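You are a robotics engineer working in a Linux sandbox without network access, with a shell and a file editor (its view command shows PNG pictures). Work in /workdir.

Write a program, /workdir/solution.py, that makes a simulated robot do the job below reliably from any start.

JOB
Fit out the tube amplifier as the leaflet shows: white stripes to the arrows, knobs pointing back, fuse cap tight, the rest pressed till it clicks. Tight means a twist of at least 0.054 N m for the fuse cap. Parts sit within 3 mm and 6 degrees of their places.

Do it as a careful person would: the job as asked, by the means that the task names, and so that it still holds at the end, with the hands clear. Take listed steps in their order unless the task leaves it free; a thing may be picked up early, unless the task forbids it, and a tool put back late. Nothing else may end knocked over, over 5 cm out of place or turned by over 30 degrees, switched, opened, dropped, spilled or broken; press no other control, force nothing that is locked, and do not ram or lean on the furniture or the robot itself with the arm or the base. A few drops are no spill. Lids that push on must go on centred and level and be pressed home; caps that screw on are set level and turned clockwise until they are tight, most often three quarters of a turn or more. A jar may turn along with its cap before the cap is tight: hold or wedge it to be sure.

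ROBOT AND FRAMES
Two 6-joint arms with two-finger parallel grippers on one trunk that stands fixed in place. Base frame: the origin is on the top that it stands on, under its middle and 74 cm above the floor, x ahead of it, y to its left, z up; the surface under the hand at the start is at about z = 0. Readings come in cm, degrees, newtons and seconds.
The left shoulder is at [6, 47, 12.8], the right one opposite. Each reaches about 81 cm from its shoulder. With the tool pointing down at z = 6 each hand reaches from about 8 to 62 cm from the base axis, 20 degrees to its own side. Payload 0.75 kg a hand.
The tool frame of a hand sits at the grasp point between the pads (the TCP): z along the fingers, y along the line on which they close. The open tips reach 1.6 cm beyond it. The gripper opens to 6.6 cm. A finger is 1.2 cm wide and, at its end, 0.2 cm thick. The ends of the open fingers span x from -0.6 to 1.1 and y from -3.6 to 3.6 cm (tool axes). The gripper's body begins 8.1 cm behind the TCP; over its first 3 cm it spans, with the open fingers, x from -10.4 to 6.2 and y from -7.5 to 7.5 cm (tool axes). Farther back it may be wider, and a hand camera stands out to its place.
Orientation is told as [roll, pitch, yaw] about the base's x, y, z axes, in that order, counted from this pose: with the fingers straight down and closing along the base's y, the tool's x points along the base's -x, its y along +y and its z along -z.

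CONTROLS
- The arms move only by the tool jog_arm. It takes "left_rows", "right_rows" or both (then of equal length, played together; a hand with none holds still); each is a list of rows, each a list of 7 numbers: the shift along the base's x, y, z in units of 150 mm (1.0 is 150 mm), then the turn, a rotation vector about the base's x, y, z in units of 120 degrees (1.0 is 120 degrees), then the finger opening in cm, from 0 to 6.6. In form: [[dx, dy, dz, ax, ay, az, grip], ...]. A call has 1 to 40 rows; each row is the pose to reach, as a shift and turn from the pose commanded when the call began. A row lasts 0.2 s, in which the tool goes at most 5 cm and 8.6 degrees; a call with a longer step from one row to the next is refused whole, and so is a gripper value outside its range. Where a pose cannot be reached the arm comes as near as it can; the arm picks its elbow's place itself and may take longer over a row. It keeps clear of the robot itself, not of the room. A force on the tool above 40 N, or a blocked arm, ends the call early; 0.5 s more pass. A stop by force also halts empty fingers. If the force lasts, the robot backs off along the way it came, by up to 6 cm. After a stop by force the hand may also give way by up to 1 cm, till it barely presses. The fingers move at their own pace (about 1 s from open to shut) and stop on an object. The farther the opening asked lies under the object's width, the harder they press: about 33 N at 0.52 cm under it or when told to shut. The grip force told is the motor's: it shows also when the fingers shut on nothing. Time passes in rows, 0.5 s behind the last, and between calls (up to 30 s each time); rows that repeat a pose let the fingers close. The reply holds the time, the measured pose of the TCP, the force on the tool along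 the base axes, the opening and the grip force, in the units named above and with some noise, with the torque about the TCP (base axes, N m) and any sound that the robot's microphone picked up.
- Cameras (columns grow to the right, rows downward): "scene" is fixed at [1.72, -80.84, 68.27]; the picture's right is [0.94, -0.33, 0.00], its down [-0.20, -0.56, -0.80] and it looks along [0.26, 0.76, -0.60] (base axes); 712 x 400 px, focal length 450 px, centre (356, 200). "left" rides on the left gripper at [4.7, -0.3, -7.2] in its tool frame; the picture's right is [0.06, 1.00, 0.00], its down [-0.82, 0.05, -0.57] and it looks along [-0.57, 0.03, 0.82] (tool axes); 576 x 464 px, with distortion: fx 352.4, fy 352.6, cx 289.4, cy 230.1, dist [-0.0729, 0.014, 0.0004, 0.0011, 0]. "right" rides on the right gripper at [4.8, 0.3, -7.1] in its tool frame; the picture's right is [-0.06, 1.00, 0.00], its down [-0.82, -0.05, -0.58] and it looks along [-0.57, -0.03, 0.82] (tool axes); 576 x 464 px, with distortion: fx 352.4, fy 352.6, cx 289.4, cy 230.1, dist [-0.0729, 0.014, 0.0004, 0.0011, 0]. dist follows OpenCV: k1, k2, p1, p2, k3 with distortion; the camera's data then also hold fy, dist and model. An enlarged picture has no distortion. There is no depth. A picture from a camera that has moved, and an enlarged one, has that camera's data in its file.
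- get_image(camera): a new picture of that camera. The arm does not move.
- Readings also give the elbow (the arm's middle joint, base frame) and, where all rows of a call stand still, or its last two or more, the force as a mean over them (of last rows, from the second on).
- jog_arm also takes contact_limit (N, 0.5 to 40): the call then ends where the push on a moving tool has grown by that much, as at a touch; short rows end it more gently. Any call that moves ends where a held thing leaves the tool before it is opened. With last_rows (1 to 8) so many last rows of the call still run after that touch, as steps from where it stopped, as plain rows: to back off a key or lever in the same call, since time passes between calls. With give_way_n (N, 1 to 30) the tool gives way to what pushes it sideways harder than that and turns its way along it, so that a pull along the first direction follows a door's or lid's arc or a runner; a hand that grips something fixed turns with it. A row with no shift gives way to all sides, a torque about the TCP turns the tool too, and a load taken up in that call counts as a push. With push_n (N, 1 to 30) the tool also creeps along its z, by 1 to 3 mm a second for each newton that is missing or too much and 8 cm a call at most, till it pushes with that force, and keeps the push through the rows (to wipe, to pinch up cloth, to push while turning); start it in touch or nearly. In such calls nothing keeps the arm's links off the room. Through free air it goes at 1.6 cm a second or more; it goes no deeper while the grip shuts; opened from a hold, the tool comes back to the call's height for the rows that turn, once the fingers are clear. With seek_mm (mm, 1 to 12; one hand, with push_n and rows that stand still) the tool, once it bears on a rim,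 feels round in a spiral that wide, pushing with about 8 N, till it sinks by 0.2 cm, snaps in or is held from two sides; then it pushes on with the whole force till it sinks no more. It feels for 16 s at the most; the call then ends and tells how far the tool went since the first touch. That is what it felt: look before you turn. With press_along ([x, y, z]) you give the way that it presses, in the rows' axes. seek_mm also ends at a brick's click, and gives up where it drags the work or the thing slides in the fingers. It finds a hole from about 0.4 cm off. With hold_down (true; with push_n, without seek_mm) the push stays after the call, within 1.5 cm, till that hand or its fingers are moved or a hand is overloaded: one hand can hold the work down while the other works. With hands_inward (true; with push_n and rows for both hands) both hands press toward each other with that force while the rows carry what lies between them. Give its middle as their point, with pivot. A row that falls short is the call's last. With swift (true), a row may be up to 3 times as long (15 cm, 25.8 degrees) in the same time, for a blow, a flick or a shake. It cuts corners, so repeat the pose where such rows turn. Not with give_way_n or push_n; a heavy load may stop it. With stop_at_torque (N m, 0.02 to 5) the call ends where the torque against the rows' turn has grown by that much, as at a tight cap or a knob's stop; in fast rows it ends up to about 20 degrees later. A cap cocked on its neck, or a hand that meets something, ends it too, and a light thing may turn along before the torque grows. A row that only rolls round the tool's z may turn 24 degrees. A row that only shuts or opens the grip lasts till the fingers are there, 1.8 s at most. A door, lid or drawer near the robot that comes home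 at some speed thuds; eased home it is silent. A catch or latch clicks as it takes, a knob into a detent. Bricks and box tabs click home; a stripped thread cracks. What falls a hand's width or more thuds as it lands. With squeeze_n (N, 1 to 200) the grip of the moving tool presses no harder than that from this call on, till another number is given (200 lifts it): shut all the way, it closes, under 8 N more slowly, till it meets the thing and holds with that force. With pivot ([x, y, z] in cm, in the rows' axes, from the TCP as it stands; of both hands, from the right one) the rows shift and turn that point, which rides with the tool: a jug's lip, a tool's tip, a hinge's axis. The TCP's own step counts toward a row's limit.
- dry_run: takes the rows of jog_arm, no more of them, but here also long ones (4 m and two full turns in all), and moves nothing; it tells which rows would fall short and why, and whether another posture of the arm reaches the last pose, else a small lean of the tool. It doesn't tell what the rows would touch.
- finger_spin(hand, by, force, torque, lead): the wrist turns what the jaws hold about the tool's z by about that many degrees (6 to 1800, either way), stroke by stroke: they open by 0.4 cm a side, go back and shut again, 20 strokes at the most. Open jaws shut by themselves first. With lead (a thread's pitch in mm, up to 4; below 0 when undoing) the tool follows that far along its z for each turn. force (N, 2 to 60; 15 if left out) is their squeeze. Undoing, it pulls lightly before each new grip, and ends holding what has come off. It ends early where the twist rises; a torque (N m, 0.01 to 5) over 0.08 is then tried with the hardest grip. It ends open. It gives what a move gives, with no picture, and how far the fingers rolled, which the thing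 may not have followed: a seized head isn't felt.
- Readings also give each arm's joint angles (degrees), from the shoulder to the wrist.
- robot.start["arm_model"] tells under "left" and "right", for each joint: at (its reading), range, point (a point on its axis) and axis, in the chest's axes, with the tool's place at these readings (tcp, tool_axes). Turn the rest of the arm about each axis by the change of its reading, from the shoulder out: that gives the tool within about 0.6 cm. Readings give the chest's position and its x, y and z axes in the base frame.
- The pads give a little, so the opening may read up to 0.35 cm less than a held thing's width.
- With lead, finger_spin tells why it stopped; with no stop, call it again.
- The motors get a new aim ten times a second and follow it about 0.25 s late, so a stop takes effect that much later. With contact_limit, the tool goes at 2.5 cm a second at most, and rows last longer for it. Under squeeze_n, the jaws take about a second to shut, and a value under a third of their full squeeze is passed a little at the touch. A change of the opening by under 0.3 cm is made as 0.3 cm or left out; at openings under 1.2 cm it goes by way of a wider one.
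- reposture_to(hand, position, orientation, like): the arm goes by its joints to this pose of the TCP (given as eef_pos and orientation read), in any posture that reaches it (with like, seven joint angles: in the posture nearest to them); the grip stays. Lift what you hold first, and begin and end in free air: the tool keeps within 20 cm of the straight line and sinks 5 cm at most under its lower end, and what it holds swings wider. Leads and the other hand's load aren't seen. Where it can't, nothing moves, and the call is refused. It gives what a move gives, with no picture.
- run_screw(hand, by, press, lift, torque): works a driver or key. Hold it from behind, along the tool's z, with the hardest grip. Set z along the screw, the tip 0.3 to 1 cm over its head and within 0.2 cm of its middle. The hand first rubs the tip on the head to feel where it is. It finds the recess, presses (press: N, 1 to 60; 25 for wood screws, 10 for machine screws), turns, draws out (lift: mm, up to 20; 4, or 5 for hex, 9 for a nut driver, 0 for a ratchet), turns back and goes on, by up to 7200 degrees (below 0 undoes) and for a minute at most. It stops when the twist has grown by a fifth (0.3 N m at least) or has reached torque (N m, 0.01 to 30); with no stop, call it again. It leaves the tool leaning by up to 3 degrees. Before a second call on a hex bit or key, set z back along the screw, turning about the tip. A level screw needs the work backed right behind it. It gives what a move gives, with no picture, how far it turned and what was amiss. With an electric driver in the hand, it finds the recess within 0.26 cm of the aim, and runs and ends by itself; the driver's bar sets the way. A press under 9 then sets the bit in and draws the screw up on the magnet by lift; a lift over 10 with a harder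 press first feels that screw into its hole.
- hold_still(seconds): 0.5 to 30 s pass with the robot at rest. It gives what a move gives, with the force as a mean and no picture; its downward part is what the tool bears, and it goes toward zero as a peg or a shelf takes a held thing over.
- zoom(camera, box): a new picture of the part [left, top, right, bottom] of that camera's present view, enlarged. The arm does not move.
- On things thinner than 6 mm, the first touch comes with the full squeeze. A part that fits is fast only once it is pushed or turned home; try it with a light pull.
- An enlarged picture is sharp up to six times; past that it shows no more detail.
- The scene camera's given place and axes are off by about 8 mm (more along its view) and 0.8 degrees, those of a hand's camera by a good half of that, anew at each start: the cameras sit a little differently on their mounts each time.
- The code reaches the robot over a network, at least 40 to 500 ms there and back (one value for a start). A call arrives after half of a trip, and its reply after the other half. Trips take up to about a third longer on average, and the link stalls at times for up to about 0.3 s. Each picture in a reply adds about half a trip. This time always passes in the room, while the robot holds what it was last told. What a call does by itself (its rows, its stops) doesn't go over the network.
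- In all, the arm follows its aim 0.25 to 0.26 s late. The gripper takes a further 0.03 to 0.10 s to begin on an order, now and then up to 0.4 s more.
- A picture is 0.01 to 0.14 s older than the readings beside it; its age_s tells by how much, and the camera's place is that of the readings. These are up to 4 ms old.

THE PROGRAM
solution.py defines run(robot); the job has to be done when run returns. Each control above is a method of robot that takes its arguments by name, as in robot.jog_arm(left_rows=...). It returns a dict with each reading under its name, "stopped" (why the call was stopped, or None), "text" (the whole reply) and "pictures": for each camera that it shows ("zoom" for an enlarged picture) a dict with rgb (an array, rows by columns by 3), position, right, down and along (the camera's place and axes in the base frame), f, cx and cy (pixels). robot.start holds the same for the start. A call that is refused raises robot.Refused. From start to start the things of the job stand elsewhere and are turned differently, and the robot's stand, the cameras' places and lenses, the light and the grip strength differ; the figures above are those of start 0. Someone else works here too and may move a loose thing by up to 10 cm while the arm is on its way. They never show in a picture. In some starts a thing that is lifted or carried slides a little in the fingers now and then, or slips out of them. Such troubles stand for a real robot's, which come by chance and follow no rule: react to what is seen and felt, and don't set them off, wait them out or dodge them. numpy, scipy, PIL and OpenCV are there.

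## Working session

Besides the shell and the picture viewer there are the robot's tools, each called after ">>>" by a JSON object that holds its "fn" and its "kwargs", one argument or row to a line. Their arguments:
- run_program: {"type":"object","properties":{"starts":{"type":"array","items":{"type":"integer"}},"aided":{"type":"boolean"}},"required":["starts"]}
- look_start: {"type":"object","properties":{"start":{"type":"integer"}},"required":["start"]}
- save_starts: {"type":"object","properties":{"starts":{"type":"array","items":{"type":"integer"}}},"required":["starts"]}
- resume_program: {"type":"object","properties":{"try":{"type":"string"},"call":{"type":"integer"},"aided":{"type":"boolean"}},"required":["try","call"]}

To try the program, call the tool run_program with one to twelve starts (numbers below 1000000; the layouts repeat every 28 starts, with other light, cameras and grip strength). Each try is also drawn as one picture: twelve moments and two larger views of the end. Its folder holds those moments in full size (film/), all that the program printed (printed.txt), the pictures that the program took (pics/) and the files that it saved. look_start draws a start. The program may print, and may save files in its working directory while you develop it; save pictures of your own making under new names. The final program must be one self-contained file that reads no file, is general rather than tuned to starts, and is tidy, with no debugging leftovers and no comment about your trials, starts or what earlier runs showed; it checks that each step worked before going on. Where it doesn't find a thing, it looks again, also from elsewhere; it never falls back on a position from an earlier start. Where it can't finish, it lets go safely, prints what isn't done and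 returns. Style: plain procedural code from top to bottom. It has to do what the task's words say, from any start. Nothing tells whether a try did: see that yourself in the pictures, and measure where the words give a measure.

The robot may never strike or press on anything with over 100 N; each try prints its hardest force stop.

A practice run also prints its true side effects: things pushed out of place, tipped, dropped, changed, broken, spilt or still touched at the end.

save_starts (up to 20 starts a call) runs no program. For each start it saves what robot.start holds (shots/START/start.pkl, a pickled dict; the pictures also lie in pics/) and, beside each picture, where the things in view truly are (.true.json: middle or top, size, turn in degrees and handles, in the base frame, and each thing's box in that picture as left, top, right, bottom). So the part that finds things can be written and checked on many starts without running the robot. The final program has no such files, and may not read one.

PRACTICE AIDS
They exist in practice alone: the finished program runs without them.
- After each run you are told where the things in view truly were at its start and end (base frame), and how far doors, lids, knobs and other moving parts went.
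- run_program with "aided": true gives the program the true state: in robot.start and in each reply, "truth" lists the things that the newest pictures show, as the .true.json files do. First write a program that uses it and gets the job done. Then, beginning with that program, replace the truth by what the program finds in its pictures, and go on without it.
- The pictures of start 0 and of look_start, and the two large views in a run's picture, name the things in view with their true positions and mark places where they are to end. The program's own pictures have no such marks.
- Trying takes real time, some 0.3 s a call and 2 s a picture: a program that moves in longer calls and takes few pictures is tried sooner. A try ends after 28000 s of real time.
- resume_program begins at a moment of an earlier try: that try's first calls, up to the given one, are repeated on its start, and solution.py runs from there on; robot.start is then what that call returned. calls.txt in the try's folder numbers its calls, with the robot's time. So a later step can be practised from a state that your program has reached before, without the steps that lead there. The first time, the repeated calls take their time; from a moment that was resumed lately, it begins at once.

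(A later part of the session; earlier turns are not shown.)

```bash
cd /workdir; cat src/12_handling.py src/14_job.py
```

```text
# ---------------------------------------------------------------- handling

PADS = np.array([0, 0, 1.0])  # where the fingers bear on a part, in the tool frame
NO_FURTHER = {'left': 0, 'right': 0}  # the costs to go where any grasp will do


def centred(in_tool):
    """A part's pose in the tool frame once the pads have squared it up between them."""
    axis, spot = in_tool[:3, Z], apply(in_tool, (0, 0, apply(inverse(in_tool), PADS)[Z]))
    if abs(axis[Y]) > 0.7:
        return in_tool
    square = nudge(np.r_[np.cross(axis, unit(axis * (1, 0, 1))), 0, 0, 0])
    return shift(spot[X], 0, spot[Z]) @ square @ shift(*-spot) @ in_tool


def reach_for(hand, pose):
    q = joints_for(hand, pose)[0]
    if joint_margin(q) < -3 * DEG:
        raise Setback(f'the {hand} arm does not reach there')
    travel(hand, q)


def ease_to(hand, goal, stride=0.8):
    """Go a short way in a straight line and settle there; meeting anything is a setback."""
    if glide(hand, goal, stride)['stopped']:
        raise Setback(f'the {hand} hand was stopped on its way')
    settle(hand, goal)


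def close_on(hand, part, grasp, width, spare=SPARE):
    """Go up to a part, make sure of its pose with the hand's own camera, and shut the fingers on it."""
    kind, pose = part['kind'], pose_of(part)
    world['tried'].append(pose @ grasp)
    set_fingers(hand, width + SPARE)
    reach_for(hand, pose @ grasp @ shift(0, 0, -BACK_OFF))
    picture = take_picture(hand, apply(pose, middle_of(kind)), size_of(kind) + 1)
    pose = pose_of(part)
    freedom = free_on_top(0.1) if part['holder'] is None else free_in_fingers(tool_pose(part['holder']), 0.05)
    seen, fit = fit_edges(kind, pose, [picture], freedom, surroundings(without=[part]))
    print('  relook', round(fit, 2), difference(pose, seen)[3:].round(2))  # DEBUG
    if fit < 0.4:
        raise Setback(f'the {kind} is not where it was')
    try:
        if spare < SPARE:
            set_fingers(hand, width + spare)
        ease_to(hand, seen @ grasp @ shift(0, 0, -2.5))
        ease_to(hand, seen @ grasp)
        held = set_fingers(hand, 0)
        if not max(width - 0.6, width / 2) < held < width + 0.6:
            raise Setback(f'the fingers shut to {held:.1f} cm, which is not the {kind}')
    except Setback:
        set_fingers(hand, width + spare)
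        glide(hand, seen @ grasp @ shift(0, 0, -BACK_OFF))
        raise
    part.update(holder=hand, width=held, mark_seen=False, in_tool=centred(inverse(tool_pose(hand)) @ seen))


def let_go(hand, back=BACK_OFF):
    """Open the fingers a little and draw them back along themselves."""
    set_fingers(hand, world[hand]['width'] + SPARE)
    glide(hand, tool_pose(hand) @ shift(0, 0, -back), stride=1.0)


def best_pick(kind, pose, solids, to_go=NO_FURTHER):
    """The least cost of getting a resting part home, and the hand, grasp, width and spare opening to begin with."""
    grasps, widths, misfit = grasps_of(kind)
    choices = []
    for hand in HANDS:
        costs = pick_costs(hand, pose @ grasps, widths + SPARE, solids) + np.minimum(to_go[hand], misfit + SET_DOWN_COST[kind])
        choices.append((costs.min(), hand, grasps[costs.argmin()], widths[costs.argmin()], SPARE))
    if min(choice[0] for choice in choices) > SET_DOWN_COST[kind] + 2:
        grasps, widths = pinches_of(kind)
        for hand in HANDS:
            costs = pick_costs(hand, pose @ grasps, widths + SPARE / 2, solids, 0.55, -0.15) + SET_DOWN_COST[kind] + 2
            choices.append((costs.min(), hand, grasps[costs.argmin()], widths[costs.argmin()], SPARE / 2))
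    return min(choices, key=lambda choice: choice[0])


def pick_up(part, to_go=NO_FURTHER):
    cost, hand, *grip = best_pick(part['kind'], part['pose'], surroundings(without=[part]), to_go)
    if cost >= HOPELESS:
        raise Setback(f"there is no way to take the {part['kind']}")
    print('  pick', hand, describe(grip[0]), grip[2], cost.round(1))  # DEBUG
    rest(OTHER[hand])
    close_on(hand, part, *grip)
    glide(hand, shift(0, 0, 4) @ tool_pose(hand), stride=0.8)


def free_spot(part, to_go):
    """A pose on the table to which a held part can be brought, and from which it is easy to take anew."""
    kind, hand, solids, count = part['kind'], part['holder'], surroundings(), 4000
    spots = TABLE_SPOTS[(np.abs(TABLE_SPOTS[:, :2] - (27, 0)) < (23, 32)).all(1)]
    spots = spots[gap_at(spots + (0, 0, 1), solids) > min(size_of(kind) + 1.5, 3.9)]
    rests = rest_poses(kind)
    rests = rests[usual(kind, rests) | (kind in SHORT_PARTS)]
    headings, spins = turn(Z, RANDOM.uniform(0, 2 * np.pi, (2, count)))
    poses = shift(*RANDOM.choice(spots, count).T) @ headings @ RANDOM.choice(rests, count) @ spins
    poses = poses[gap_to_solids(carry(poses, part_balls(kind)), solids) > 1.5]
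    costs = pick_costs(hand, poses @ inverse(part['in_tool']), np.full(len(poses), part['width'] + SPARE), solids, 0.55)
    costs += 4 * ~usual(kind, poses)
    if costs.min() >= HOPELESS:
        raise Setback(f'there is no place to set the {kind} down')
    out_of_reach = np.maximum(length(poses[:, :2, 3] - SHOULDER[OTHER[hand]][:2]) - 55, 0)
    solids += [solid for job in JOBS for solid in part_solids(job[0], seat_of(job))]
    some, totals = np.argsort(costs + 0.3 * out_of_reach + RANDOM.uniform(0, 1, len(poses)))[:80], []
    for i in some:
        totals.append(costs[i] + min(best_pick(kind, poses[i], solids, to_go)[0], 100))
        if len(totals) >= 16 and min(totals) < costs.min() + SET_DOWN_COST[kind]:
            break
    return poses[some[np.argmin(totals)]]


def set_down(part, to_go=NO_FURTHER):
    kind, hand, pose = part['kind'], part['holder'], free_spot(part, to_go)
    print('  set down', pose[:3, 3], pose[Z, Z].round(1))  # DEBUG
    rest(OTHER[hand])
    reach_for(hand, shift(0, 0, 4) @ pose @ inverse(part['in_tool']))
    measure_held(part)
    ease_to(hand, over(part, pose, 0.8))
    press(hand, over(part, pose, 0), apply(part['in_tool'], middle_of(kind)), 7)
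    ease_off(hand)
    part.update(holder=None, pose=pose)
    let_go(hand)


def taking_costs(part, to_go):
    """The cost of getting a held part home through the other hand, for each grasp of that hand."""
    grasps, widths, _ = grasps_of(part['kind'])
    return crowding(inverse(part['in_tool']), part['width'], grasps, widths) + to_go[OTHER[part['holder']]]


def hand_over(part, to_go):
    """Pass a held part to the other hand; tells whether there was a way to."""
    kind, giver = part['kind'], part['holder']
    taker, (grasps, widths, _) = OTHER[giver], grasps_of(kind)
    for measured in (False, True):
        costs = taking_costs(part, to_go)
        for best in np.argsort(costs)[:12]:
            place = meeting(giver, inverse(part['in_tool']), grasps[best], kind, (part['width'], widths[best]))
            if place is not None and costs[best] < HOPELESS:
                break
        else:
            return False
        rest(taker)
        reach_for(giver, place @ inverse(part['in_tool']))
        if not measured:
            measure_held(part)
    print('  pass', taker, describe(grasps[best]), costs[best].round(1), place[:3, 3].round())  # DEBUG
    close_on(taker, part, grasps[best], widths[best])
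    let_go(giver, 6)
    rest(giver)
    return True


def show_mark(part):
    """Hold a part up in free air with its mark towards the other hand's camera, and measure it there."""
    kind, hand = part['kind'], part['holder']
    for azimuth, roll in zip(RANDOM.normal(0, 20 * DEG, 20), RANDOM.uniform(0, 2 * np.pi, 20)):
        viewer = cameras_looking(middle_of(kind), 20, 70 * DEG, azimuth, roll) @ inverse(world[OTHER[hand]]['mount'])
        place = meeting(hand, inverse(part['in_tool']), viewer, kind, (part['width'], OPEN))
        if place is not None:
            reach_for(hand, place @ inverse(part['in_tool']))
            measure_held(part)
            break
    if not part['mark_seen']:
        part['in_tool'] = part['in_tool'] @ turn(Z, 100 * DEG)


def grip_of(part):
    """The grasp in which a part is held and its width, each as a list of one."""
    return inverse(part['in_tool'])[None], np.array([part['width']])


def best_seat(part, job):
    """The cost of fitting a held part as it is held, and its seat, turned to suit the arm where that is free."""
    kind = part['kind']
    seats = seat_of(job) @ turn(Z, np.zeros(1) if kind in MARKS else TURNS)
    costs = fit_costs(part['holder'], kind, seats, *grip_of(part), surroundings())
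    return costs.min(), seats[costs.argmin()]


def bring_over(part, job):
    """Get a part into a hand that can fit it and hold it, measured, over its seat; gives the seat."""
    kind, to_go = part['kind'], costs_to_go(part, job)
    for _ in range(8):
        if part['holder'] is None:
            measure_resting(part)
            pick_up(part, to_go)
        cost, seat = best_seat(part, job)
        passing, setting_down = taking_costs(part, to_go).min(), SET_DOWN_COST[kind]
        if cost < min(passing, setting_down):
            planned = over(part, seat, ENTRY[kind] + HOVER)
            print('  hover', part['holder'], cost.round(1), (joints_for(part['holder'], planned)[0] / DEG).round())  # DEBUG
            rest(OTHER[part['holder']])
            reach_for(part['holder'], planned)
            measure_held(part)
            change = difference(planned, over(part, seat, ENTRY[kind] + HOVER))
            if kind in MARKS and not part['mark_seen'] and covering(kind, *grip_of(part)) < 0.7:
                show_mark(part)
            elif length(change[:3]) < 12 * DEG and length(change[3:]) < 0.8:
                return seat
        elif passing > setting_down or not hand_over(part, to_go):
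            set_down(part, to_go)
    raise Setback(f'no grasp of the {kind} that would fit it has come about')


# ---------------------------------------------------------------- the job

ATTEMPTS = 6


def choose_part(kind):
    """Of the loose parts of a kind, the one that is held or else the easiest to take."""
    loose = [part for part in loose_parts() if part['kind'] == kind]
    if not loose:
        raise Setback(f'no loose {kind} is to be seen')
    return min(loose, key=lambda part: -1 if part['holder'] else best_pick(kind, part['pose'], surroundings([part]))[0])


def clear_the_way(job):
    """Move aside any loose part that could no longer be taken once the job's part stands in its seat."""
    for part in loose_parts():
        kind, solids = part['kind'], surroundings([part])
        later = solids + part_solids(job[0], seat_of(job))
        if best_pick(kind, part['pose'], later)[0] >= HOPELESS > best_pick(kind, part['pose'], solids)[0]:
            print('  clearing', kind)  # DEBUG
            measure_resting(part)
            pick_up(part)
            set_down(part)


def put_in(job):
    """Fetch a part for a job and leave it in its seat."""
    for part in held_parts():
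        if part['kind'] != job[0]:
            set_down(part)
    if not held_parts():
        clear_the_way(job)
    part = choose_part(job[0])
    seat = enter(part, job)
    (press_home if job[0] in STANDS else lower_in)(part, seat)
    hand = part['holder']
    part.update(holder=None, pose=seat if world['clicked'] or job[0] == 'fuse' else pose_of(part), job=job)
    let_go(hand, 3)
    return part


def find_in_seat(part):
    """How high over its seat a part stands; one that has not stayed there has to be looked for anew."""
    if not measure_standing(part):
        forget(part)
        raise Setback(f"the {part['kind']} is not to be seen in its seat")
    return from_seat(part, seat_of(part['job']))[Z]


def make_fast(part):
    """Get a part that stands in its seat all the way home, and make sure of it."""
    kind = part['kind']
    if kind == 'cap':
        tighten(part, seat_of(part['job']))
        follow_chassis()
    if kind not in STANDS and find_in_seat(part) > 0.3:
        raise Setback(f'the {kind} stands too high')
    for _ in range(3 if kind in STANDS else 0):
        if not world['clicked']:
            find_in_seat(part)
            press_on_top(part)
    if kind in STANDS and not world['clicked']:
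        raise Setback(f'the {kind} does not click')
    part['pose'] = seat = seat_of(part['job'])
    if kind == 'knob' and all(measure_standing(part) and angle_between(part['pose'][:3, X], seat[:3, X]) > 5.5 * DEG for _ in range(2)):
        pull_off(part)
        raise Setback('the knob does not point back')


def check_upright(part, setbacks):
    """Make sure that the later work has not brushed a plugged-in part askew."""
    if setbacks:
        come_free()
    if measure_standing(part) and part['pose'][Z, Z] < np.cos(3.5 * DEG):
        straighten(part, seat_of(part['job']))
        raise Setback('it stood askew')


def do_job(job):
    make_fast(next((part for part in world['parts'] if part['job'] == job), None) or put_in(job))


def come_free():
    """Take the push off both hands and draw them away from whatever they were working on."""
    for hand in HANDS:
        ease_off(hand)
        holding = load_of(hand) is not None
        if not holding and world[hand]['grip'] == 0:
            set_fingers(hand, world[hand]['width'] + SPARE, squeeze_n=200)
        moves = shift(0, 0, np.array([7, 4, 2])) @ tool_pose(hand) if holding else tool_pose(hand) @ shift(0, 0, np.array([-4, -2]))
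        q, ok = joints_for(hand, moves)
        gaps = clearance(hand, np.vstack([world[hand]['q'], q]), surroundings(), load=load_of(hand))
        if gaps[0] < 1.5 and (ok & (gaps[1:] > gaps[0])).any():
            glide(hand, moves[np.argmax(np.where(ok, gaps[1:], -9))], stride=0.8)


def recover(job, setbacks):
    """Try on with a part that is still held, or set it down to begin afresh; else take stock of the table."""
    come_free()
    pictures = follow_chassis()
    if held_parts():
        if setbacks % 2 == 0:
            set_down(held_parts()[0])
    elif all(part['job'] != job for part in world['parts']):
        survey(pictures + photograph_table(scatter=6))


def get_ready(setbacks):
    if setbacks:
        come_free()
    overview = photograph_table(scatter=6 if setbacks else 0)
    if not world['calibrated']:
        calibrate_on_chassis(overview)
    survey(overview)


def persist(name, step):
    """Take a step, again after each setback; tells whether it has worked."""
    for setbacks in range(ATTEMPTS):
        print('==', name, setbacks)  # DEBUG
        try:
            step(setbacks)
            return True
        except (Setback, world['robot'].Refused) as setback:
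            print(f'{name}: {setback}')
    return False


def finish(setbacks):
    come_free()
    for part in held_parts():
        set_down(part)
    for hand in HANDS:
        rest(hand)


def run(robot):
    begin(robot)
    left_to_do = list(JOBS)

    def next_job(setbacks):
        if setbacks:
            recover(left_to_do[0], setbacks)
        do_job(left_to_do[0])

    if persist('getting ready', get_ready):
        checkpoint('job0')  # DEBUG
        while left_to_do and persist(left_to_do[0][0], next_job):
            left_to_do.pop(0)
            world.update(clicked=False, tried=[], misses=[])
            checkpoint(f'job{len(JOBS) - len(left_to_do)}')  # DEBUG
    for part in [] if left_to_do else [part for part in world['parts'] if part['kind'] in PLUGGED_PARTS]:
        if not persist(part['kind'], lambda setbacks: check_upright(part, setbacks)):
            left_to_do.append(part['job'])
    persist('letting go', finish)
    print('Not done: ' + ', '.join(kind for kind, _, _ in left_to_do) if left_to_do else 'All parts are fitted.')
```

```bash
cd /workdir; cat src/13_seating.py src/08_fitting.py
```

```text
# ---------------------------------------------------------------- seating

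STANDS = {'capacitor': 0.75, 'rectifier': 0.75, 'power': 0.75, 'preamp': 0.4, 'shield': 0.45, 'jewel': 0.5,
          'knob': 0.85}  # how high over its seat a part can be let go without toppling
SECOND_RIM = {'shield': 0.8, 'cap': 1.15}  # how high over its seat a part meets a narrower mouth than the first
THREAD_START, THREAD_PITCH = 0.45, 0.14  # of the fuse holder, over the cap's seat
CAP_WIDTH, CAP_GRIP = 2.26, 3.4  # the TCP is this high over the cap's foot while it is turned
TIGHT_TWIST = 0.15  # N m: twice what the job asks, on top of the wrist's own friction


def over(part, seat, height, aside=(0, 0)):
    """The tool pose that holds a part over its seat."""
    return shift(*aside, height) @ seat @ inverse(part['in_tool'])


def lower_end(part):
    return np.array([0, 0, outline(part['kind'])[0][0]])


def from_seat(part, seat):
    """How far the lower end of a part is from where it is to be."""
    return apply(pose_of(part), lower_end(part)) - apply(seat, lower_end(part))


def press(hand, home, point, most, until=-0.8):
    """Push a point of the tool straight down towards where a pose puts it; once it bears, it may slide sideways.

    It stops at a click, at the force `most` or at the height `until`, and leaves the push on.
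    """
    arm = world[hand]
    trace = []  # DEBUG
    for _ in range(45):
        now = apply(tool_pose(hand), point)
        off, push = now - apply(home, point), arm['force'][Z]
        trace.append(f'{off[Z]:.2f}:{push:.0f}' + ('' if length(off[:2]) < 0.1 else f'({length(off[:2]):.2f})'))  # DEBUG
        if world['clicked'] or push > most or off[Z] < until:
            break
        step, more = np.clip((off[Z] - until) / 4, 0.25, 0.8), 0.0
        if push > 4:
            home, step, more = shift(*off[:2], 0) @ home, 0.06, 2.5
        strain = arm['strain'] + strain_for(hand, now, np.array([0, 0, -more]))
        if jog(hand, [joints_for(hand, shift(0, 0, off[Z] - step) @ home)[0]] * REST_ROWS, strain)['cut_short']:
            break
    print('  ', ' '.join(trace), 'CLICK' * world['clicked'])  # DEBUG


def ease_off(hand):
    jog(hand, [world[hand]['q']] * 2 * REST_ROWS)


def find_way_in(part, seat, entry):
    """Dab a held part down at the likeliest spots not yet tried; tells whether it sinks in instead of landing on a rim."""
    hand, end = part['holder'], apply(part['in_tool'], lower_end(part))
    spots = np.c_[(*grid(np.arange(-0.4, 0.41, 0.04), np.arange(-0.4, 0.41, 0.04)),)]
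    caught = np.exp(-(length(spots[:, None] - spots) / 0.12) ** 2)
    belief = (1 + (length(spots) / 0.13) ** 2) ** -2
    for miss in world['misses']:
        belief *= 1 - 0.5 * np.exp(-(length(spots - miss) / 0.12) ** 2)
    press(hand, over(part, seat, 0), end, 7, entry + 1.8)
    for _ in range(3 if from_seat(part, seat)[Z] < entry + 2 else 0):
        aside = spots[(caught @ belief).argmax()]
        settle(hand, over(part, seat, entry + 0.25, aside), end)
        press(hand, over(part, seat, 0, aside), end, 7, entry - 0.4)
        off = from_seat(part, seat)
        print('     dab', aside, off)  # DEBUG
        if off[Z] < entry - 0.25:
            return True
        ease_off(hand)
        if from_seat(part, seat)[Z] < entry - 0.25:
            return True
        world['misses'].append(off[:2])
        belief *= 1 - 0.85 * np.exp(-(length(spots - off[:2]) / 0.12) ** 2)
        glide(hand, over(part, seat, entry + 0.25, off[:2]))
    return False


def enter(part, job):
    """Bring a part over its seat and into the seat's mouth, measuring it anew after a few misses; gives the seat."""
    mouths = [heights[job[0]] for heights in (ENTRY, SECOND_RIM) if job[0] in heights]
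    for _ in range(4):
        seat = bring_over(part, job)
        checkpoint(f'hover{JOBS.index(job)}')  # DEBUG
        if all(find_way_in(part, seat, entry) for entry in mouths):
            return seat
        glide(part['holder'], over(part, seat, mouths[0] + HOVER, from_seat(part, seat)[:2]), stride=0.8)
        follow_chassis()
    raise Setback(f'the {job[0]} does not find its way in')


def push_in(part, seat, most, until=-0.8):
    """Go on down with a part that has found its way in."""
    home = over(part, seat, 0, from_seat(part, seat)[:2])
    press(part['holder'], home, apply(part['in_tool'], lower_end(part)), most, until)
    ease_off(part['holder'])


def press_on_top(part):
    """Press a part that stands loose in its seat home with the fingertips."""
    kind = part['kind']
    opening = {'shield': 1.7, 'jewel': 0}.get(kind, 0.8)
    heights, radii = outline(kind)
    top = apply(part['pose'], (0, 0, heights[radii >= opening / 2].max()))
    tilt, azimuth = grid(np.arange(-45, 46, 15) * DEG, TURNS)
    corner = np.c_[0.1 - 0.55 * np.sign(tilt), 0 * tilt, np.full(len(tilt), FINGER_TIP)]
    tools = shift(*top) @ turn(Z, azimuth) @ turn(Y, np.pi + tilt) @ shift(*-corner.T)
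    rises = [np.array([0, 0, rise]) for rise in (-0.5, 3.0)]
    solids = surroundings(without=[other for other in world['parts'] if other['job'] and other['job'][1] == part['job'][1]])
    costs = np.array([reach_costs(hand, tools, 0 * tilt + opening, solids, rises) + 4 * tilt ** 2 for hand in HANDS])
    side, best = np.unravel_index(costs.argmin(), costs.shape)
    if costs[side, best] >= HOPELESS:
        raise Setback(f'there is no way to press on the {kind}')
    hand = HANDS[side]
    world['tried'].append(tools[best])
    print('  top', hand, round(tilt[best] / DEG), costs[side, best].round(1))  # DEBUG
    rest(OTHER[hand])
    reach_for(hand, shift(0, 0, 3) @ tools[best])
    set_fingers(hand, opening)
    ease_to(hand, shift(0, 0, 0.7) @ tools[best])
    press(hand, tools[best], corner[best], 37, -1.3)
    ease_off(hand)
    glide(hand, shift(0, 0, 3) @ tools[best])


def press_home(part, seat):
    """Push a held part in till it clicks, or at least till it stands by itself."""
    kind = part['kind']
    push_in(part, seat, 29)
    if not world['clicked']:
        slid = max(0.15 - from_seat(part, seat)[Z], 0)  # it cannot be below its seat: the fingers have slid down it
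        part['in_tool'] = part['in_tool'] @ shift(0, 0, slid)
        measure_held(part)
        off = from_seat(part, seat)
        print('  no click at', off)  # DEBUG
        if off[Z] > STANDS[kind] or length(off[:2]) > 0.4 or pose_of(part)[Z, Z] < 0.95:
            raise Setback(f'the {kind} stops {length(off):.1f} cm from its seat')


def lower_in(part, seat):
    """Lower the fuse into its holder, or the cap onto the holder's neck."""
    until, highest = (0.15, 0.8) if part['kind'] == 'fuse' else (THREAD_START - 0.1, THREAD_START + 0.3)
    push_in(part, seat, 5.5, until)
    if from_seat(part, seat)[Z] > highest:
        raise Setback(f"the {part['kind']} sticks on its way in")


def take_hold(part):
    """Shut the fingers of the better placed hand on a part that sits in its seat; gives the hand."""
    kind, solids = part['kind'], surroundings(without=[part])
    grasps, widths, misfit = grasps_of(kind)
    costs = np.array([fit_costs(hand, kind, part['pose'], grasps, widths, solids) + misfit for hand in HANDS])
    side, best = np.unravel_index(costs.argmin(), costs.shape)
    if costs[side, best] >= HOPELESS:
        raise Setback(f'there is no way to get hold of the {kind}')
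    rest(OTHER[HANDS[side]])
    close_on(HANDS[side], part, grasps[best], widths[best])
    return HANDS[side]


def straighten(part, seat):
    """Lean a part back upright within the play of its socket."""
    error = nudge(np.r_[np.cross(part['pose'][:3, Z], seat[:3, Z]), 0, 0, 0])
    hand, pivot = take_hold(part), shift(*seat[:3, 3])
    part.update(holder=None, pose=seat)
    glide(hand, pivot @ error @ inverse(pivot) @ tool_pose(hand))
    ease_off(hand)
    let_go(hand, 3)


def pull_off(part):
    """Draw a part straight up out of its seat again."""
    hand, seat = take_hold(part), part['pose']
    glide(hand, shift(0, 0, 4) @ tool_pose(hand), stride=0.3)
    ease_off(hand)
    print('  pulled', from_seat(part, seat), world[hand]['force'], world['clicked'])  # DEBUG
    if world['clicked']:
        part['holder'] = None
        let_go(hand, 3)
    else:
        part['job'] = None


def free_stroke(hand, part, seat):
    """Joint positions, 8 degrees of the wrist apart, for the longest turn that a hand can give the cap."""
    q = joints_for(hand, seat @ shift(0, 0, CAP_GRIP) @ FINGERS_DOWN @ world[hand]['fingers'])[0]
    q = np.c_[np.tile(q[:5], (41, 1)), np.arange(-160, 161, 8) * DEG]
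    free = (joint_margin(q) > 2 * DEG) & (clearance(hand, q, surroundings([part]), CAP_WIDTH + SPARE, other=False) > 0.3)
    runs = np.split(np.arange(len(q)), np.flatnonzero(np.diff(free)) + 1)
    return q[max((run[free[run]] for run in runs), key=len)[:17]]


def twist(hand, steps, turned):
    """Grip the cap and turn it clockwise step by step, giving way sideways; gives the turns made and whether it got stiff."""
    if abs(set_fingers(hand, 0, squeeze_n=15 if turned < 4.5 else 22) - CAP_WIDTH) > 0.5:
        raise Setback('the cap is not between the fingers')
    start, push = tool_pose(hand)[:3, 3], np.array([0, 0, -3.0 if turned < 0.5 else 0])  # to catch the thread
    trace = []  # DEBUG
    for step in range(1, steps + 1):
        path = joints_for(hand, shift(*0.03 * push) @ tool_pose(hand) @ turn(Z, np.array([1, 2, 3, 3, 3]) / 3 * 16 * DEG))[0]
        reply = jog(hand, list(path), strain_for(hand, start, push))
        stiff = -np.dot(reply[hand + '_ft_torque'], tool_pose(hand)[:3, Z]) > TIGHT_TWIST
        trace.append((-np.dot(reply[hand + '_ft_torque'], tool_pose(hand)[:3, Z]), length(tool_pose(hand)[:2, 3] - start[:2]), length(world[hand]['force'])))  # DEBUG
        if stiff or length(tool_pose(hand)[:2, 3] - start[:2]) > 0.5 or reply['cut_short']:
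            break
    print('  twist', np.array(trace)[:, 0], np.array(trace).max(0)[1:], end=' ')  # DEBUG
    set_fingers(hand, CAP_WIDTH + SPARE, squeeze_n=200)
    return step * 16 / 360, stiff


def tighten(part, seat):
    """Turn the cap down, stroke by stroke, until two strokes running meet a twist well over that of free turning."""
    strokes = {hand: free_stroke(hand, part, seat) for hand in HANDS}
    hand = max(HANDS, key=lambda hand: np.minimum(strokes[hand][:, 2] - 25 * DEG, 35 * DEG).sum())  # a stretched arm is clumsy
    stroke = strokes[hand]
    if len(stroke) < 3:
        raise Setback('there is no room to turn the cap')
    start, rise = tool_pose(hand, stroke[0]), np.clip(from_seat(part, seat)[Z], 0, THREAD_START)
    rest(OTHER[hand])
    set_fingers(hand, CAP_WIDTH + SPARE)
    reach_for(hand, shift(0, 0, 3) @ start)
    stiff_strokes, turned = 0, 0
    while stiff_strokes < 2 and turned < 7:
        grip = shift(0, 0, max(rise - THREAD_PITCH * turned, 0)) @ start
        ease_to(hand, shift(0, 0, 1.8) @ grip)
        ease_to(hand, grip)
        turns, stiff = twist(hand, (len(stroke) - 1) // 2, turned)
        print(truth_of(dict(part, pose=seat)))  # DEBUG
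        glide(hand, shift(0, 0, 2) @ tool_pose(hand), stride=0.8)
        stiff_strokes, turned = (stiff_strokes + 1) * stiff, turned + turns
    if stiff_strokes < 2:
        raise Setback('the cap does not get tight')
    part['pose'] = seat


# ---------------------------------------------------------------- measuring parts by their edges

EDGE_STEP = 0.02  # cm between the samples across an edge


def contour(kind, eye):
    """Points on the edges that a part shows to an eye, and the edges' directions, all in the part's frame."""
    corners, points, ways = OUTLINES[kind], [], []
    heights, radii = outline(kind)
    normals = unit(np.c_[np.diff(heights), -np.diff(radii)])
    aside, bearing, step = length(eye[:2]), heading(eye), 0.07 * size_of(kind)

    def add(height, radius, angle, rise, widen, around):
        out = np.c_[np.cos(angle), np.sin(angle), 0 * angle]
        points.append(np.reshape(radius, (-1, 1)) * out + np.outer(height, (0, 0, 1)))
        ways.append(widen * out + around * np.cross((0, 0, 1), out) + (0, 0, rise))

    limits = (normals[:, 0] * radii[:-1] + normals[:, 1] * (heights[:-1] - eye[Z])) / aside
    for i in np.flatnonzero(heights[:-1] >= 0):
        (outward, upward), span = normals[i], np.hypot(heights[i + 1] - heights[i], radii[i + 1] - radii[i])
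        if abs(limits[i]) < outward and span > 0.3:
            count = int(span / step) + 1
            share, side = grid((np.arange(count) + 0.5) / count, (-1, 1))
            add(heights[i] + share * span * outward, radii[i] - share * span * upward,
                bearing + side * np.arccos(limits[i] / outward), outward, -upward, 0)
        if i > 0 and heights[i - 1] >= 0:
            angle = np.linspace(0, 2 * np.pi, int(2 * np.pi * radii[i] / step) + 1)[1:]
            before, after = (normals[i - 1:i + 1, :1] * np.cos(angle) > limits[i - 1:i + 1, None])
            sharp = normals[i - 1] @ normals[i] < 0.5 or corners[i - 1][2] != corners[i][2]
            angle = angle[(before != after) | (before & sharp)]
            add(np.full(len(angle), heights[i]), radii[i], bearing + angle, 0, 0, 1)
    points, ways = np.vstack(points), np.vstack(ways)
    rays = points[:, None] + unit(eye - points)[:, None] * np.arange(0.2, 2 * size_of(kind), 0.2)[:, None]
    buried = (length(rays[..., :2]) < radius_at(kind, rays[..., Z]) - 0.04) & (rays[..., Z] > 0) & (rays[..., Z] < heights[-1] - 0.02)
    return points[~buried.any(1)], ways[~buried.any(1)]


def in_sight(picture, points, solids=()):
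    """Which of the points the picture shows, with neither the robot's fingers nor a solid in front of them."""
    eye = picture['pose'][:3, 3]
    sight, far = unit(points - eye), length(points - eye)
    seen = inside(picture, project(picture, points), 4)
    for hand, (q, width) in picture['stance'].items():
        balls = carry(tool_pose(hand, q), finger_balls(width, dense=True)) if hand == picture['hand'] else np.vstack(
            [carry(tool_pose(hand, q), finger_balls(width, dense=True)), arm_balls(hand, q, width)])
        along = sight @ (balls[:, :3] - eye).T
        aside = np.sqrt(np.maximum(np.square(balls[:, :3] - eye).sum(1) - along ** 2, 0))
        seen &= ~((aside < balls[:, 3] + 0.12) & (along > 0) & (along < far[:, None] + 0.5 * balls[:, 3])).any(1)
    rays = points[:, None] - sight[:, None] * np.arange(0.5, 16, 0.7)[:, None]
    return seen & (gap_at(rays, solids).min(1) > 0.05)


def edge_profiles(kind, pose, picture, reach, solids):
    """Across each edge point: how much it looks like an edge at each offset, and how offsets follow the pose."""
    points, ways = contour(kind, apply(inverse(pose), picture['pose'][:3, 3]))
    points, ways = apply(pose, points), ways @ pose[:3, :3].T
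    seen = in_sight(picture, points, solids)
    points, ways = points[seen], ways[seen]
    sight = unit(points - picture['pose'][:3, 3])
    across = unit(np.cross(ways, sight))
    offsets, sideways = np.arange(-reach, reach + 1) * EDGE_STEP, np.linspace(-0.08, 0.08, 5)
    places = points[:, None, None] + offsets[:, None, None] * across[:, None, None] + sideways[:, None] * np.cross(sight, across)[:, None, None]
    profiles = sample(colours(picture) / np.float32([0.4, 0.5, 1]), project(picture, places)).mean(2)
    slope = length(np.gradient(cv2.GaussianBlur(profiles, (7, 1), 1.2), axis=1)) / EDGE_STEP if len(points) else profiles[..., 0]
    slope = np.maximum(slope - 0.3 * cv2.blur(slope, (15, 1)), 0) if len(points) else slope
    return slope / (slope + 0.6), np.c_[np.cross(points - apply(pose, middle_of(kind)), across), across] / EDGE_STEP


def fit_edges(kind, pose, pictures, freedom, solids=()):
    """The pose that lays a part's edges best on those in the pictures, and how well they lie (0 to 1).

    Each row of `freedom` is one standard deviation of a way in which the pose may be off: a rotation
    vector about the part's middle and a shift, in base axes.
    """
    values, centre = np.zeros(len(freedom)), shift(*apply(pose, middle_of(kind)))

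    def moved(values):
        return centre @ nudge(values @ freedom) @ inverse(centre) @ pose

    for spreads, reach in (((1, 0.6, 0.35, 0.2), 50), ((0.25, 0.15, 0.09, 0.05, 0.03), 20)):
        found = [edge_profiles(kind, moved(values), picture, reach, solids) for picture in pictures]
        strength, follow_pose = np.vstack([f[0] for f in found]), np.vstack([f[1] for f in found]) @ freedom.T
        if len(strength) < 12:
            return pose, 0.0
        best, lines = np.zeros((1, len(values))), np.arange(len(strength))
        for spread in spreads:
            steps = best[np.arange(1500) % len(best)] + RANDOM.normal(0, spread, (1500, len(values))) * RANDOM.uniform(0, 1, (1500, 1)) ** 0.5
            smooth = cv2.GaussianBlur(strength, (31, 1), 0.5 + 2.5 * spread)
            scores = smooth[lines, np.clip(steps @ follow_pose.T + reach + 0.5, 0, 2 * reach).astype(int)].mean(1)
            best = steps[np.argsort(0.003 * np.square(values + steps).sum(1) - scores)[:20]]
        values = values + best[:5].mean(0)
    return moved(values), scores.max()


def free_on_top(doubt):
    """How the pose of a part that rests on a top may be off."""
    return np.diag([1 * DEG, 1 * DEG, doubt * 12 * DEG, doubt, doubt, 0.04])


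def free_in_fingers(tool, doubt):
    """How the pose of a held part may be off: mostly by a slide or a swing between the pads."""
    return np.diag([1.5 * DEG, doubt * 20 * DEG, 1.5 * DEG, doubt, min(doubt, 0.12), doubt]) @ np.kron(np.eye(2), tool[:3, :3].T)


def find_mark(kind, pose, pictures, solids, most_aslant=75 * DEG):
    """The angle about the part's axis at which the pictures show its white mark, or None."""
    (low, inner), (high, outer), width = MARKS[kind]
    angles, share, across = np.arange(360) * DEG, np.linspace(0, 1, 7), np.array([-0.85, -0.3, 0, 0.3, 0.85]) * width
    line = np.stack(np.broadcast_arrays((inner + share * (outer - inner))[:, None], across, (low + share * (high - low))[:, None]), -1)
    total, weights, squarest = np.zeros((3, 360))
    for picture in pictures:
        frames = fit_edges(kind, pose, [picture], np.diag([0.5 * DEG] * 3 + [0.05] * 3), solids)[0] @ turn(Z, angles)
        points = apply(frames, line.reshape(-1, 3)).reshape(360, 7, 5, 3)
        normals = frames[:, :3, :3] @ unit(np.array([high - low, 0, inner - outer]) * (1 if high > low else -1))
        light = sample(colours(picture)[..., 2], project(picture, points))
        contrast = np.median(light[..., 1:4].min(-1) - light[..., ::4].max(-1), 1)
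        facing = (normals * unit(picture['pose'][:3, 3] - points[:, 3, 2])).sum(1)
        facing *= in_sight(picture, points[:, 3, 2], solids)
        weight = np.clip(facing - 0.25, 0, 0.4)
        total, weights, squarest = total + weight * contrast, weights + weight, np.maximum(squarest, facing)
    contrast = total / (weights + 0.05)
    if contrast.max() < 0.25 or squarest[contrast.argmax()] < np.cos(most_aslant):
        return None
    near = (contrast > 0.5 * contrast.max()) & (np.abs(wrap(angles - angles[contrast.argmax()])) < 12 * DEG)
    angle = np.angle((contrast * np.exp(1j * angles))[near].sum())
    return angle + (pointer_slant(pose @ turn(Z, angle), pictures) if kind == 'knob' else 0)


def pointer_slant(pose, pictures):
    """How much further a knob is turned than a pose has it, told by the way in which its white bar runs."""
    along, across = np.linspace(0.3, 0.95, 14), np.linspace(-0.3, 0.3, 61)
    points = apply(pose, np.stack(np.broadcast_arrays(along[:, None], across, MARKS['knob'][0][0]), -1))
    slants, trust = [0.0], [20.0]
    for picture in pictures:
        light = sample(colours(picture)[..., 2], project(picture, points))
        dark, bright = np.percentile(light, (25, 88))
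        white = np.clip(3 * (light - dark) / max(bright - dark, 0.1) - 1, 0, 1)
        middles = white @ across / (white.sum(1) + 1e-9)
        line = np.polyfit(along, middles, 1)
        if white.mean(1).min() > 0.25:
            facing = unit(picture['pose'][:3, 3] - pose[:3, 3]) @ pose[:3, Z]
            slants.append(line[0])
            trust.append(facing / (np.abs(middles - np.polyval(line, along)).max() + 0.003))
    return np.average(slants, weights=np.square(trust))


def copper_stem(pose, pictures):
    """How plainly the pictures show the copper stem in the lower third of a preamp tube."""
    plain = []
    for picture in pictures:
        across = unit(np.cross(pose[:3, Z], picture['pose'][:3, 3] - pose[:3, 3]))
        points = apply(pose, np.outer(np.linspace(0.3, 1, 8), (0, 0, 1))) + np.linspace(-0.2, 0.2, 21)[:, None, None] * across
        redness = sample(colours(picture)[..., 0], project(picture, points)).mean(1)
        plain.append(redness.max() - np.median(redness))
    return np.mean(plain)


def small_hole(pose, pictures):
    """Above 0 where the pictures show a shield's small hole at its top, below 0 where it is at its bottom."""
    angles, vote = np.arange(0, 360, 15) * DEG, 0
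    for picture, (height, way) in itertools.product(pictures, ((0, -1), (6, 1))):
        facing = way * pose[:3, Z] @ unit(picture['pose'][:3, 3] - apply(pose, (0, 0, height)))
        rings = apply(pose, [[(r * np.cos(a), r * np.sin(a), height) for a in angles] for r in (0.35, 0.75, 1.1)])
        if facing > 0.3 and in_sight(picture, rings[1], standing_solids()).mean() > 0.8:
            shades = sample(colours(picture) / np.float32([0.4, 0.5, 1]), project(picture, rings))
            at_rim, beyond = length(np.median(np.diff(shades, axis=0), 1))
            vote += way * np.clip(at_rim - beyond - 0.12, -0.12, 0.12)
    return vote


def fit_either_way(kind, pose, pictures, freedom, solids):
    """Like fit_edges, but a part whose ends look alike is also tried the other way round."""
    if kind not in ('preamp', 'shield'):
        return fit_edges(kind, pose, pictures, freedom, solids)
    end_sign = copper_stem if kind == 'preamp' else small_hole
    fits = [fit_edges(kind, guess, pictures, freedom, solids) for guess in (pose, turned_over(kind, pose))]
    return fits[np.argmax([0.5 * fit + end_sign(pose, pictures) for pose, fit in fits] + np.array([0.02, 0]))]
```

```bash
cd /workdir; cat dev/wrap.py; cat dev/e22.py; cat dev/sumr.py; ls runs | tail -30; du -sh runs; df -h . | tail -1
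```

```text
# ======== development harness ========
import pickle, time, traceback, os
np.set_printoptions(precision=2, suppress=True, linewidth=200)
LOG=[]; NOTES={}
def _strip(r): return {k:({c:{a:b for a,b in p.items() if a!='rgb'} for c,p in v.items()} if k=='pictures' else v) for k,v in r.items()}
class Proxy:
    def __init__(s,robot):
        s._r=robot; s.start=robot.start; s.Refused=robot.Refused; LOG.append(('start',{},_strip(robot.start))); s.truth={}
        s._note(robot.start)
    def _note(s,r): s.last=r
    def __getattr__(s,name):
        def call(**kw):
            try: r=getattr(s._r,name)(**kw)
            except s.Refused as e:
                print('REFUSED',name,str(e)[:300]); LOG.append((name,kw,str(e))); raise
            LOG.append((name,kw,_strip(r))); s._note(r)
            if name not in('get_image','zoom','dry_run'):
                extra=[l for l in r['text'].split('\n') if l.strip() and not l.startswith(('left_','right_','chest','time_s','right joints','left joints','stops so far','stopped in'))]
                if extra or r['stopped']: print(f'  [{len(LOG)-1} {name}]',r['stopped'],' | '.join(extra)[:400])
            return r
        return call
def _clean(x):
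    if isinstance(x,dict): return {k:_clean(v) for k,v in x.items() if k not in('robot','plan','marks') and not (isinstance(v,np.ndarray) and v.size>20000)}
    if isinstance(x,(list,tuple)): return [_clean(v) for v in x]
    return x
_main=globals().get('experiment') or run
import builtins, resource, copy
_out=[]; EPISODES=[]; _open=[]
def print(*a,**k):
    if not _out: _out.append(open('debug.txt','w',buffering=1))
    builtins.print(*a,**k,file=_out[0])
def _hook(name):
    f=globals()[name]
    def g(*a,**k):
        e=dict(name=name,call=len(LOG)-1,pictures=[],state=_clean(({k:v for k,v in world.items() if k not in('passes','grasps','marks')},a)),error=None)
        e['index']=[i for i,p in enumerate(world['parts']) if any(p is x for x in a)]; EPISODES.append(e); _open.append(e)
        if name=='survey': e['state']=(e['state'][0],None); e['pictures']=[_bare(p) for p in a[0]]
        try: return f(*a,**k)
        except Setback as x: e['error']=str(x); raise
        finally: _open.pop(); e['after']=_clean(world['parts']); e['end']=len(LOG)-1
    globals()[name]=g
def _bare(p): return copy.deepcopy({k:v for k,v in p.items() if k not in('rgb','robot')})
for _n in('measure_resting','measure_held','measure_standing','close_on','survey'): _hook(_n)
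_take=take_picture
def take_picture(*a):
    p=_take(*a); p['call']=len(LOG)-1
    if _open: _open[-1]['pictures'].append(_bare(p))
    return p
def run(robot):
    t=time.process_time()
    try: _main(Proxy(robot))
    except Exception: print(traceback.format_exc()[-1500:]); builtins.print(traceback.format_exc()[-500:])
    finally:
        pickle.dump((LOG,_clean(world),_clean(NOTES)),open('log.pkl','wb')); pickle.dump(EPISODES,open('episodes.pkl','wb'))
        print('calls',len(LOG),'cpu %.0f'%(time.process_time()-t)); L=open('debug.txt').read().split('\n')
        builtins.print(' | '.join(l[:70] for l in L if l[:1].isalpha() and not l.startswith(('checkpoint','left [','right [','calib')))[-500:],'rss',resource.getrusage(0).ru_maxrss//1000)
BASE=[0]
def checkpoint(name):
    W=_clean({k:v for k,v in world.items() if k not in('passes','grasps')}); n=len(LOG)-1+BASE[0]
    pickle.dump((n,W),open(f'cp_{name}.pkl','wb')); print(f'checkpoint {name} call {n}')
def restore(robot,path):
    n,W=pickle.load(open('/workdir/runs/'+path,'rb')); BASE[0]=n
    world.clear(); world.update(W); world.update(robot=robot,marks=deck_marks(draw_deck()),passes={},grasps={})
    for h in HANDS: world[h]['lens']['rgb']=np.zeros((464,576,3),np.uint8)
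    for h in HANDS: world[h].setdefault('strain',np.zeros(6)); world[h].setdefault('told_shift',np.zeros(3))
    world.setdefault('clicks',0); world.setdefault('tried',[])
    for p in world['parts']:
        if p['holder']: p.setdefault('width',world[p['holder']]['width'])
    take_readings(robot.start)
TRUE={'capacitor':'filter','rectifier':'brown','power':'black','preamp':'small','shield':'tube shield','cap':'fuse cap','jewel':'pilot','knob':'pointer','fuse':'glass fuse'}
def truth_of(part):
    """true middle (calibrated frame) minus believed, tilt, yaw - from the last reply with truth"""
    ch=None; hit=None
    for e in LOG[::-1]:
        if not isinstance(e[2],dict): continue
        for t in e[2].get('truth') or []:
            if 'chassis' in t['name'] and ch is None: ch=t
        if hit is None:
            c=[t for t in e[2].get('truth') or [] if t['name'].startswith(TRUE[part['kind']])]
            if c: hit=c
        if ch and hit: break
    if not(ch and hit): return None
    W=world['chassis']@shift(-.1,.3,0)@inverse(shift(*ch['centre'][:2],0)@turn(Z,ch['yaw']*DEG)); mid=apply(pose_of(part),middle_of(part['kind']))
    t=min(hit,key=lambda t:length(apply(W,t['centre'])-mid))
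    return f"{(apply(W,t['centre'])-mid).round(2)} t{t['tilt']} y{t['yaw']:.0f}"
def state(part,seat,tag=''):
    h=part['holder']; p=inverse(seat)@pose_of(part); r=LOG[-1][2]
    print(f'{tag} pos {p[:3,3]} rot {(rotation_vector(p)/DEG).round(1)} F {world[h]["force"]@seat[:3,:3]} w {world[h]["width"]}')
def dif(a,b): return (difference(a,b)/[DEG,DEG,DEG,1,1,1]).round(2)
def describe(G):
    p=apply(G,(0,0,1.)); return f'h{p[2]:.1f}/t{np.arccos(-G[2,2])/DEG:.0f}/a{(heading(G[:3,1])/DEG-90)%360:.0f}'+('/end' if abs(G[2,1])>.7 else '')
def experiment(robot):
    real=pick_up; done=set(); rng=np.random.default_rng(int(abs(robot.start['left_eef_pos'][0])*100))
    def dropping(part,*a):
        real(part,*a); kind,hand=part['kind'],part['holder']
        if kind in done or part is not choose_part(kind): return
        done.add(kind); deck=rng.uniform()<(0.75 if kind not in('fuse','jewel') else .3)
        if deck:
            place=apply(world['chassis'],np.c_[rng.uniform(-12,12,600),rng.uniform(-7,2,600),rng.uniform(12,19,600)])
            poses=frame(Rotation.random(600,rng).as_matrix(),place)@shift(*-middle_of(kind))
            q,ok=joints_for(hand,poses@inverse(part['in_tool'])); q=q[ok&(joint_margin(q)>5*DEG)]
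            q=q[clearance(hand,q,surroundings(),load=load_of(hand),other=False)>2]
            if len(q): travel(hand,q[0])
        elif kind=='fuse': glide(hand,shift(1.5,-1,0)@tool_pose(hand))
        print('DROP',kind,'deck'*deck,apply(pose_of(part),middle_of(kind))); forget(part); set_fingers(hand,OPEN)
        raise Setback('dropped')
    globals()['pick_up']=dropping
    global persist
    old=persist
    def patient(name,step):
        ok=old(name,step)
        if not ok and name in OUTLINES:
            print('GAVE UP',name)
            for p in held_parts(): old('down',lambda n:set_down(p))
            return True
        return ok
    persist=patient
    RUN(robot)
RUN=run
import sys,glob,re
for f in sorted(glob.glob(f'/workdir/runs/{sys.argv[1]}/debug.txt')):
    out=[]
    for l in open(f):
        l=l.strip('\n')
        if l.startswith('DROP'): out.append('\n  '+' '.join(l.split('[')[0].split()[1:])+':')
        elif l.startswith('GAVE'): out.append('GAVE UP')
        elif re.match(r'^[a-z ]+: ',l) and 'dropped' not in l and not l.startswith(('down','letting')): out.append(re.sub(r'the (capacitor|rectifier|power|preamp|shield|fuse|cap|jewel|knob) ','',l.split(': ',1)[1])[:28]+';')
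    s=' '.join(out); s=re.sub(r'\n  ([a-z]+( deck)?): (?=\n|$)',r' [\1 ok] ',s+' '); s=re.sub(r'\n  ([a-z]+( deck)?): (?= \[)',r' [\1 ok] ',s)
    print(f.split('/')[-2],s)
045_start143
045_start144
045_start146
045_start148
045_start151
045_start152
045_start156
046_start159
046_start160
046_start162
046_start163
046_start164
046_start166
046_start174
046_start177
046_start179
047_start0
047_start1
047_start2
047_start3
047_start4
047_start7
048_start0
048_start1
048_start13
048_start2
048_start21
048_start3
048_start4
048_start7
6.8G	runs
/dev/vda        252G  8.5G   73G  11% /
```

```bash
cd /workdir; head -20 runs/048_start13/debug.txt | cut -c1-200; ls runs/048_start13 runs/048_start13/pics | head -60; tail -40 runs/048_start21/debug.txt | cut -c1-200
```

```text
== getting ready 0
getting ready: the chassis is not to be seen
== getting ready 1
getting ready: the chassis is not to be seen
== getting ready 2
getting ready: the chassis is not to be seen
== getting ready 3
left [ 4.75 -0.28 -7.16] [ 0.05  0.04 -0.06] [0.14 0.01 0.  ]
right [ 4.74  0.29 -7.14] [-0.06 -0.14 -0.02] [0.17 0.03 0.  ]
calibrated on 23 pictures to 0.30 px
checkpoint job0 call 188
== capacitor 0
  rest fit 0.83 [0.21 0.27 0.07] t90 y25
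  pick right h3.2/t60/a90 1.2 3.5
  relook 0.89 [-0.08 -0.02 -0.  ]
DROP capacitor deck [ 15.76 -13.02  14.66]
capacitor: dropped
== capacitor 1
  chassis [13, 15, 11, 16] [0.   0.   0.02 0.   0.02 0.  ]
  rest fit 0.8 [0.09 0.19 0.08] t90 y160
runs/048_start13:
calls.txt
cp_hover0.pkl
cp_hover1.pkl
cp_hover11.pkl
cp_hover2.pkl
cp_hover3.pkl
cp_hover4.pkl
cp_hover5.pkl
cp_hover6.pkl
cp_hover7.pkl
cp_hover9.pkl
cp_job0.pkl
cp_job1.pkl
cp_job10.pkl
cp_job11.pkl
cp_job12.pkl
cp_job13.pkl
cp_job2.pkl
cp_job3.pkl
cp_job4.pkl
cp_job5.pkl
cp_job6.pkl
cp_job7.pkl
cp_job8.pkl
cp_job9.pkl
debug.txt
episodes.pkl
film
film.png
log.pkl
pics
printed.txt
solution.py

runs/048_start13/pics:
000_left.json
000_left.png
000_right.json
000_right.png
000_scene.json
000_scene.png
008_left.json
008_left.png
011_left.json
011_left.png
013_left.json
013_left.png
016_left.json
016_left.png
018_left.json
018_left.png
021_left.json
021_left.png
023_left.json
023_left.png
026_left.json
026_left.png
030_right.json
030_right.png
== knob 5
  chassis [12, 8] [0.   0.   0.03 0.01 0.01 0.  ]
knob: there is no place to set the cap down
GAVE UP knob
== down 0
down: there is no place to set the cap down
== down 1
down: there is no place to set the cap down
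== down 2
down: there is no place to set the cap down
== down 3
down: there is no place to set the cap down
== down 4
down: there is no place to set the cap down
== down 5
down: there is no place to set the cap down
checkpoint job13 call 1797
== capacitor 0
  [1800 jog_arm] None heard: thud
  stands 0.86 [-0.27 -0.13  0.    0.09 -0.06  0.03] [-0.03  0.17 -0.03] t0 y-92
== rectifier 0
  stands 0.76 [-0.35 -0.74  0.42  0.08 -0.04 -0.01] [0.03 0.09 0.01] t0 y-92
== power 0
  stands 0.7 [-0.25 -0.6  -1.56  0.05 -0.04  0.07] [ 0.07  0.11 -0.12] t0 y-93
== power 0
  stands 0.75 [-0.57 -0.37 -0.37  0.05 -0.05  0.03] [-0.01  0.1  -0.08] t0 y-92
== letting go 0
letting go: there is no place to set the cap down
== letting go 1
letting go: there is no place to set the cap down
== letting go 2
letting go: there is no place to set the cap down
== letting go 3
letting go: there is no place to set the cap down
== letting go 4
letting go: there is no place to set the cap down
== letting go 5
letting go: there is no place to set the cap down
All parts are fitted.
calls 1835 cpu 459
```

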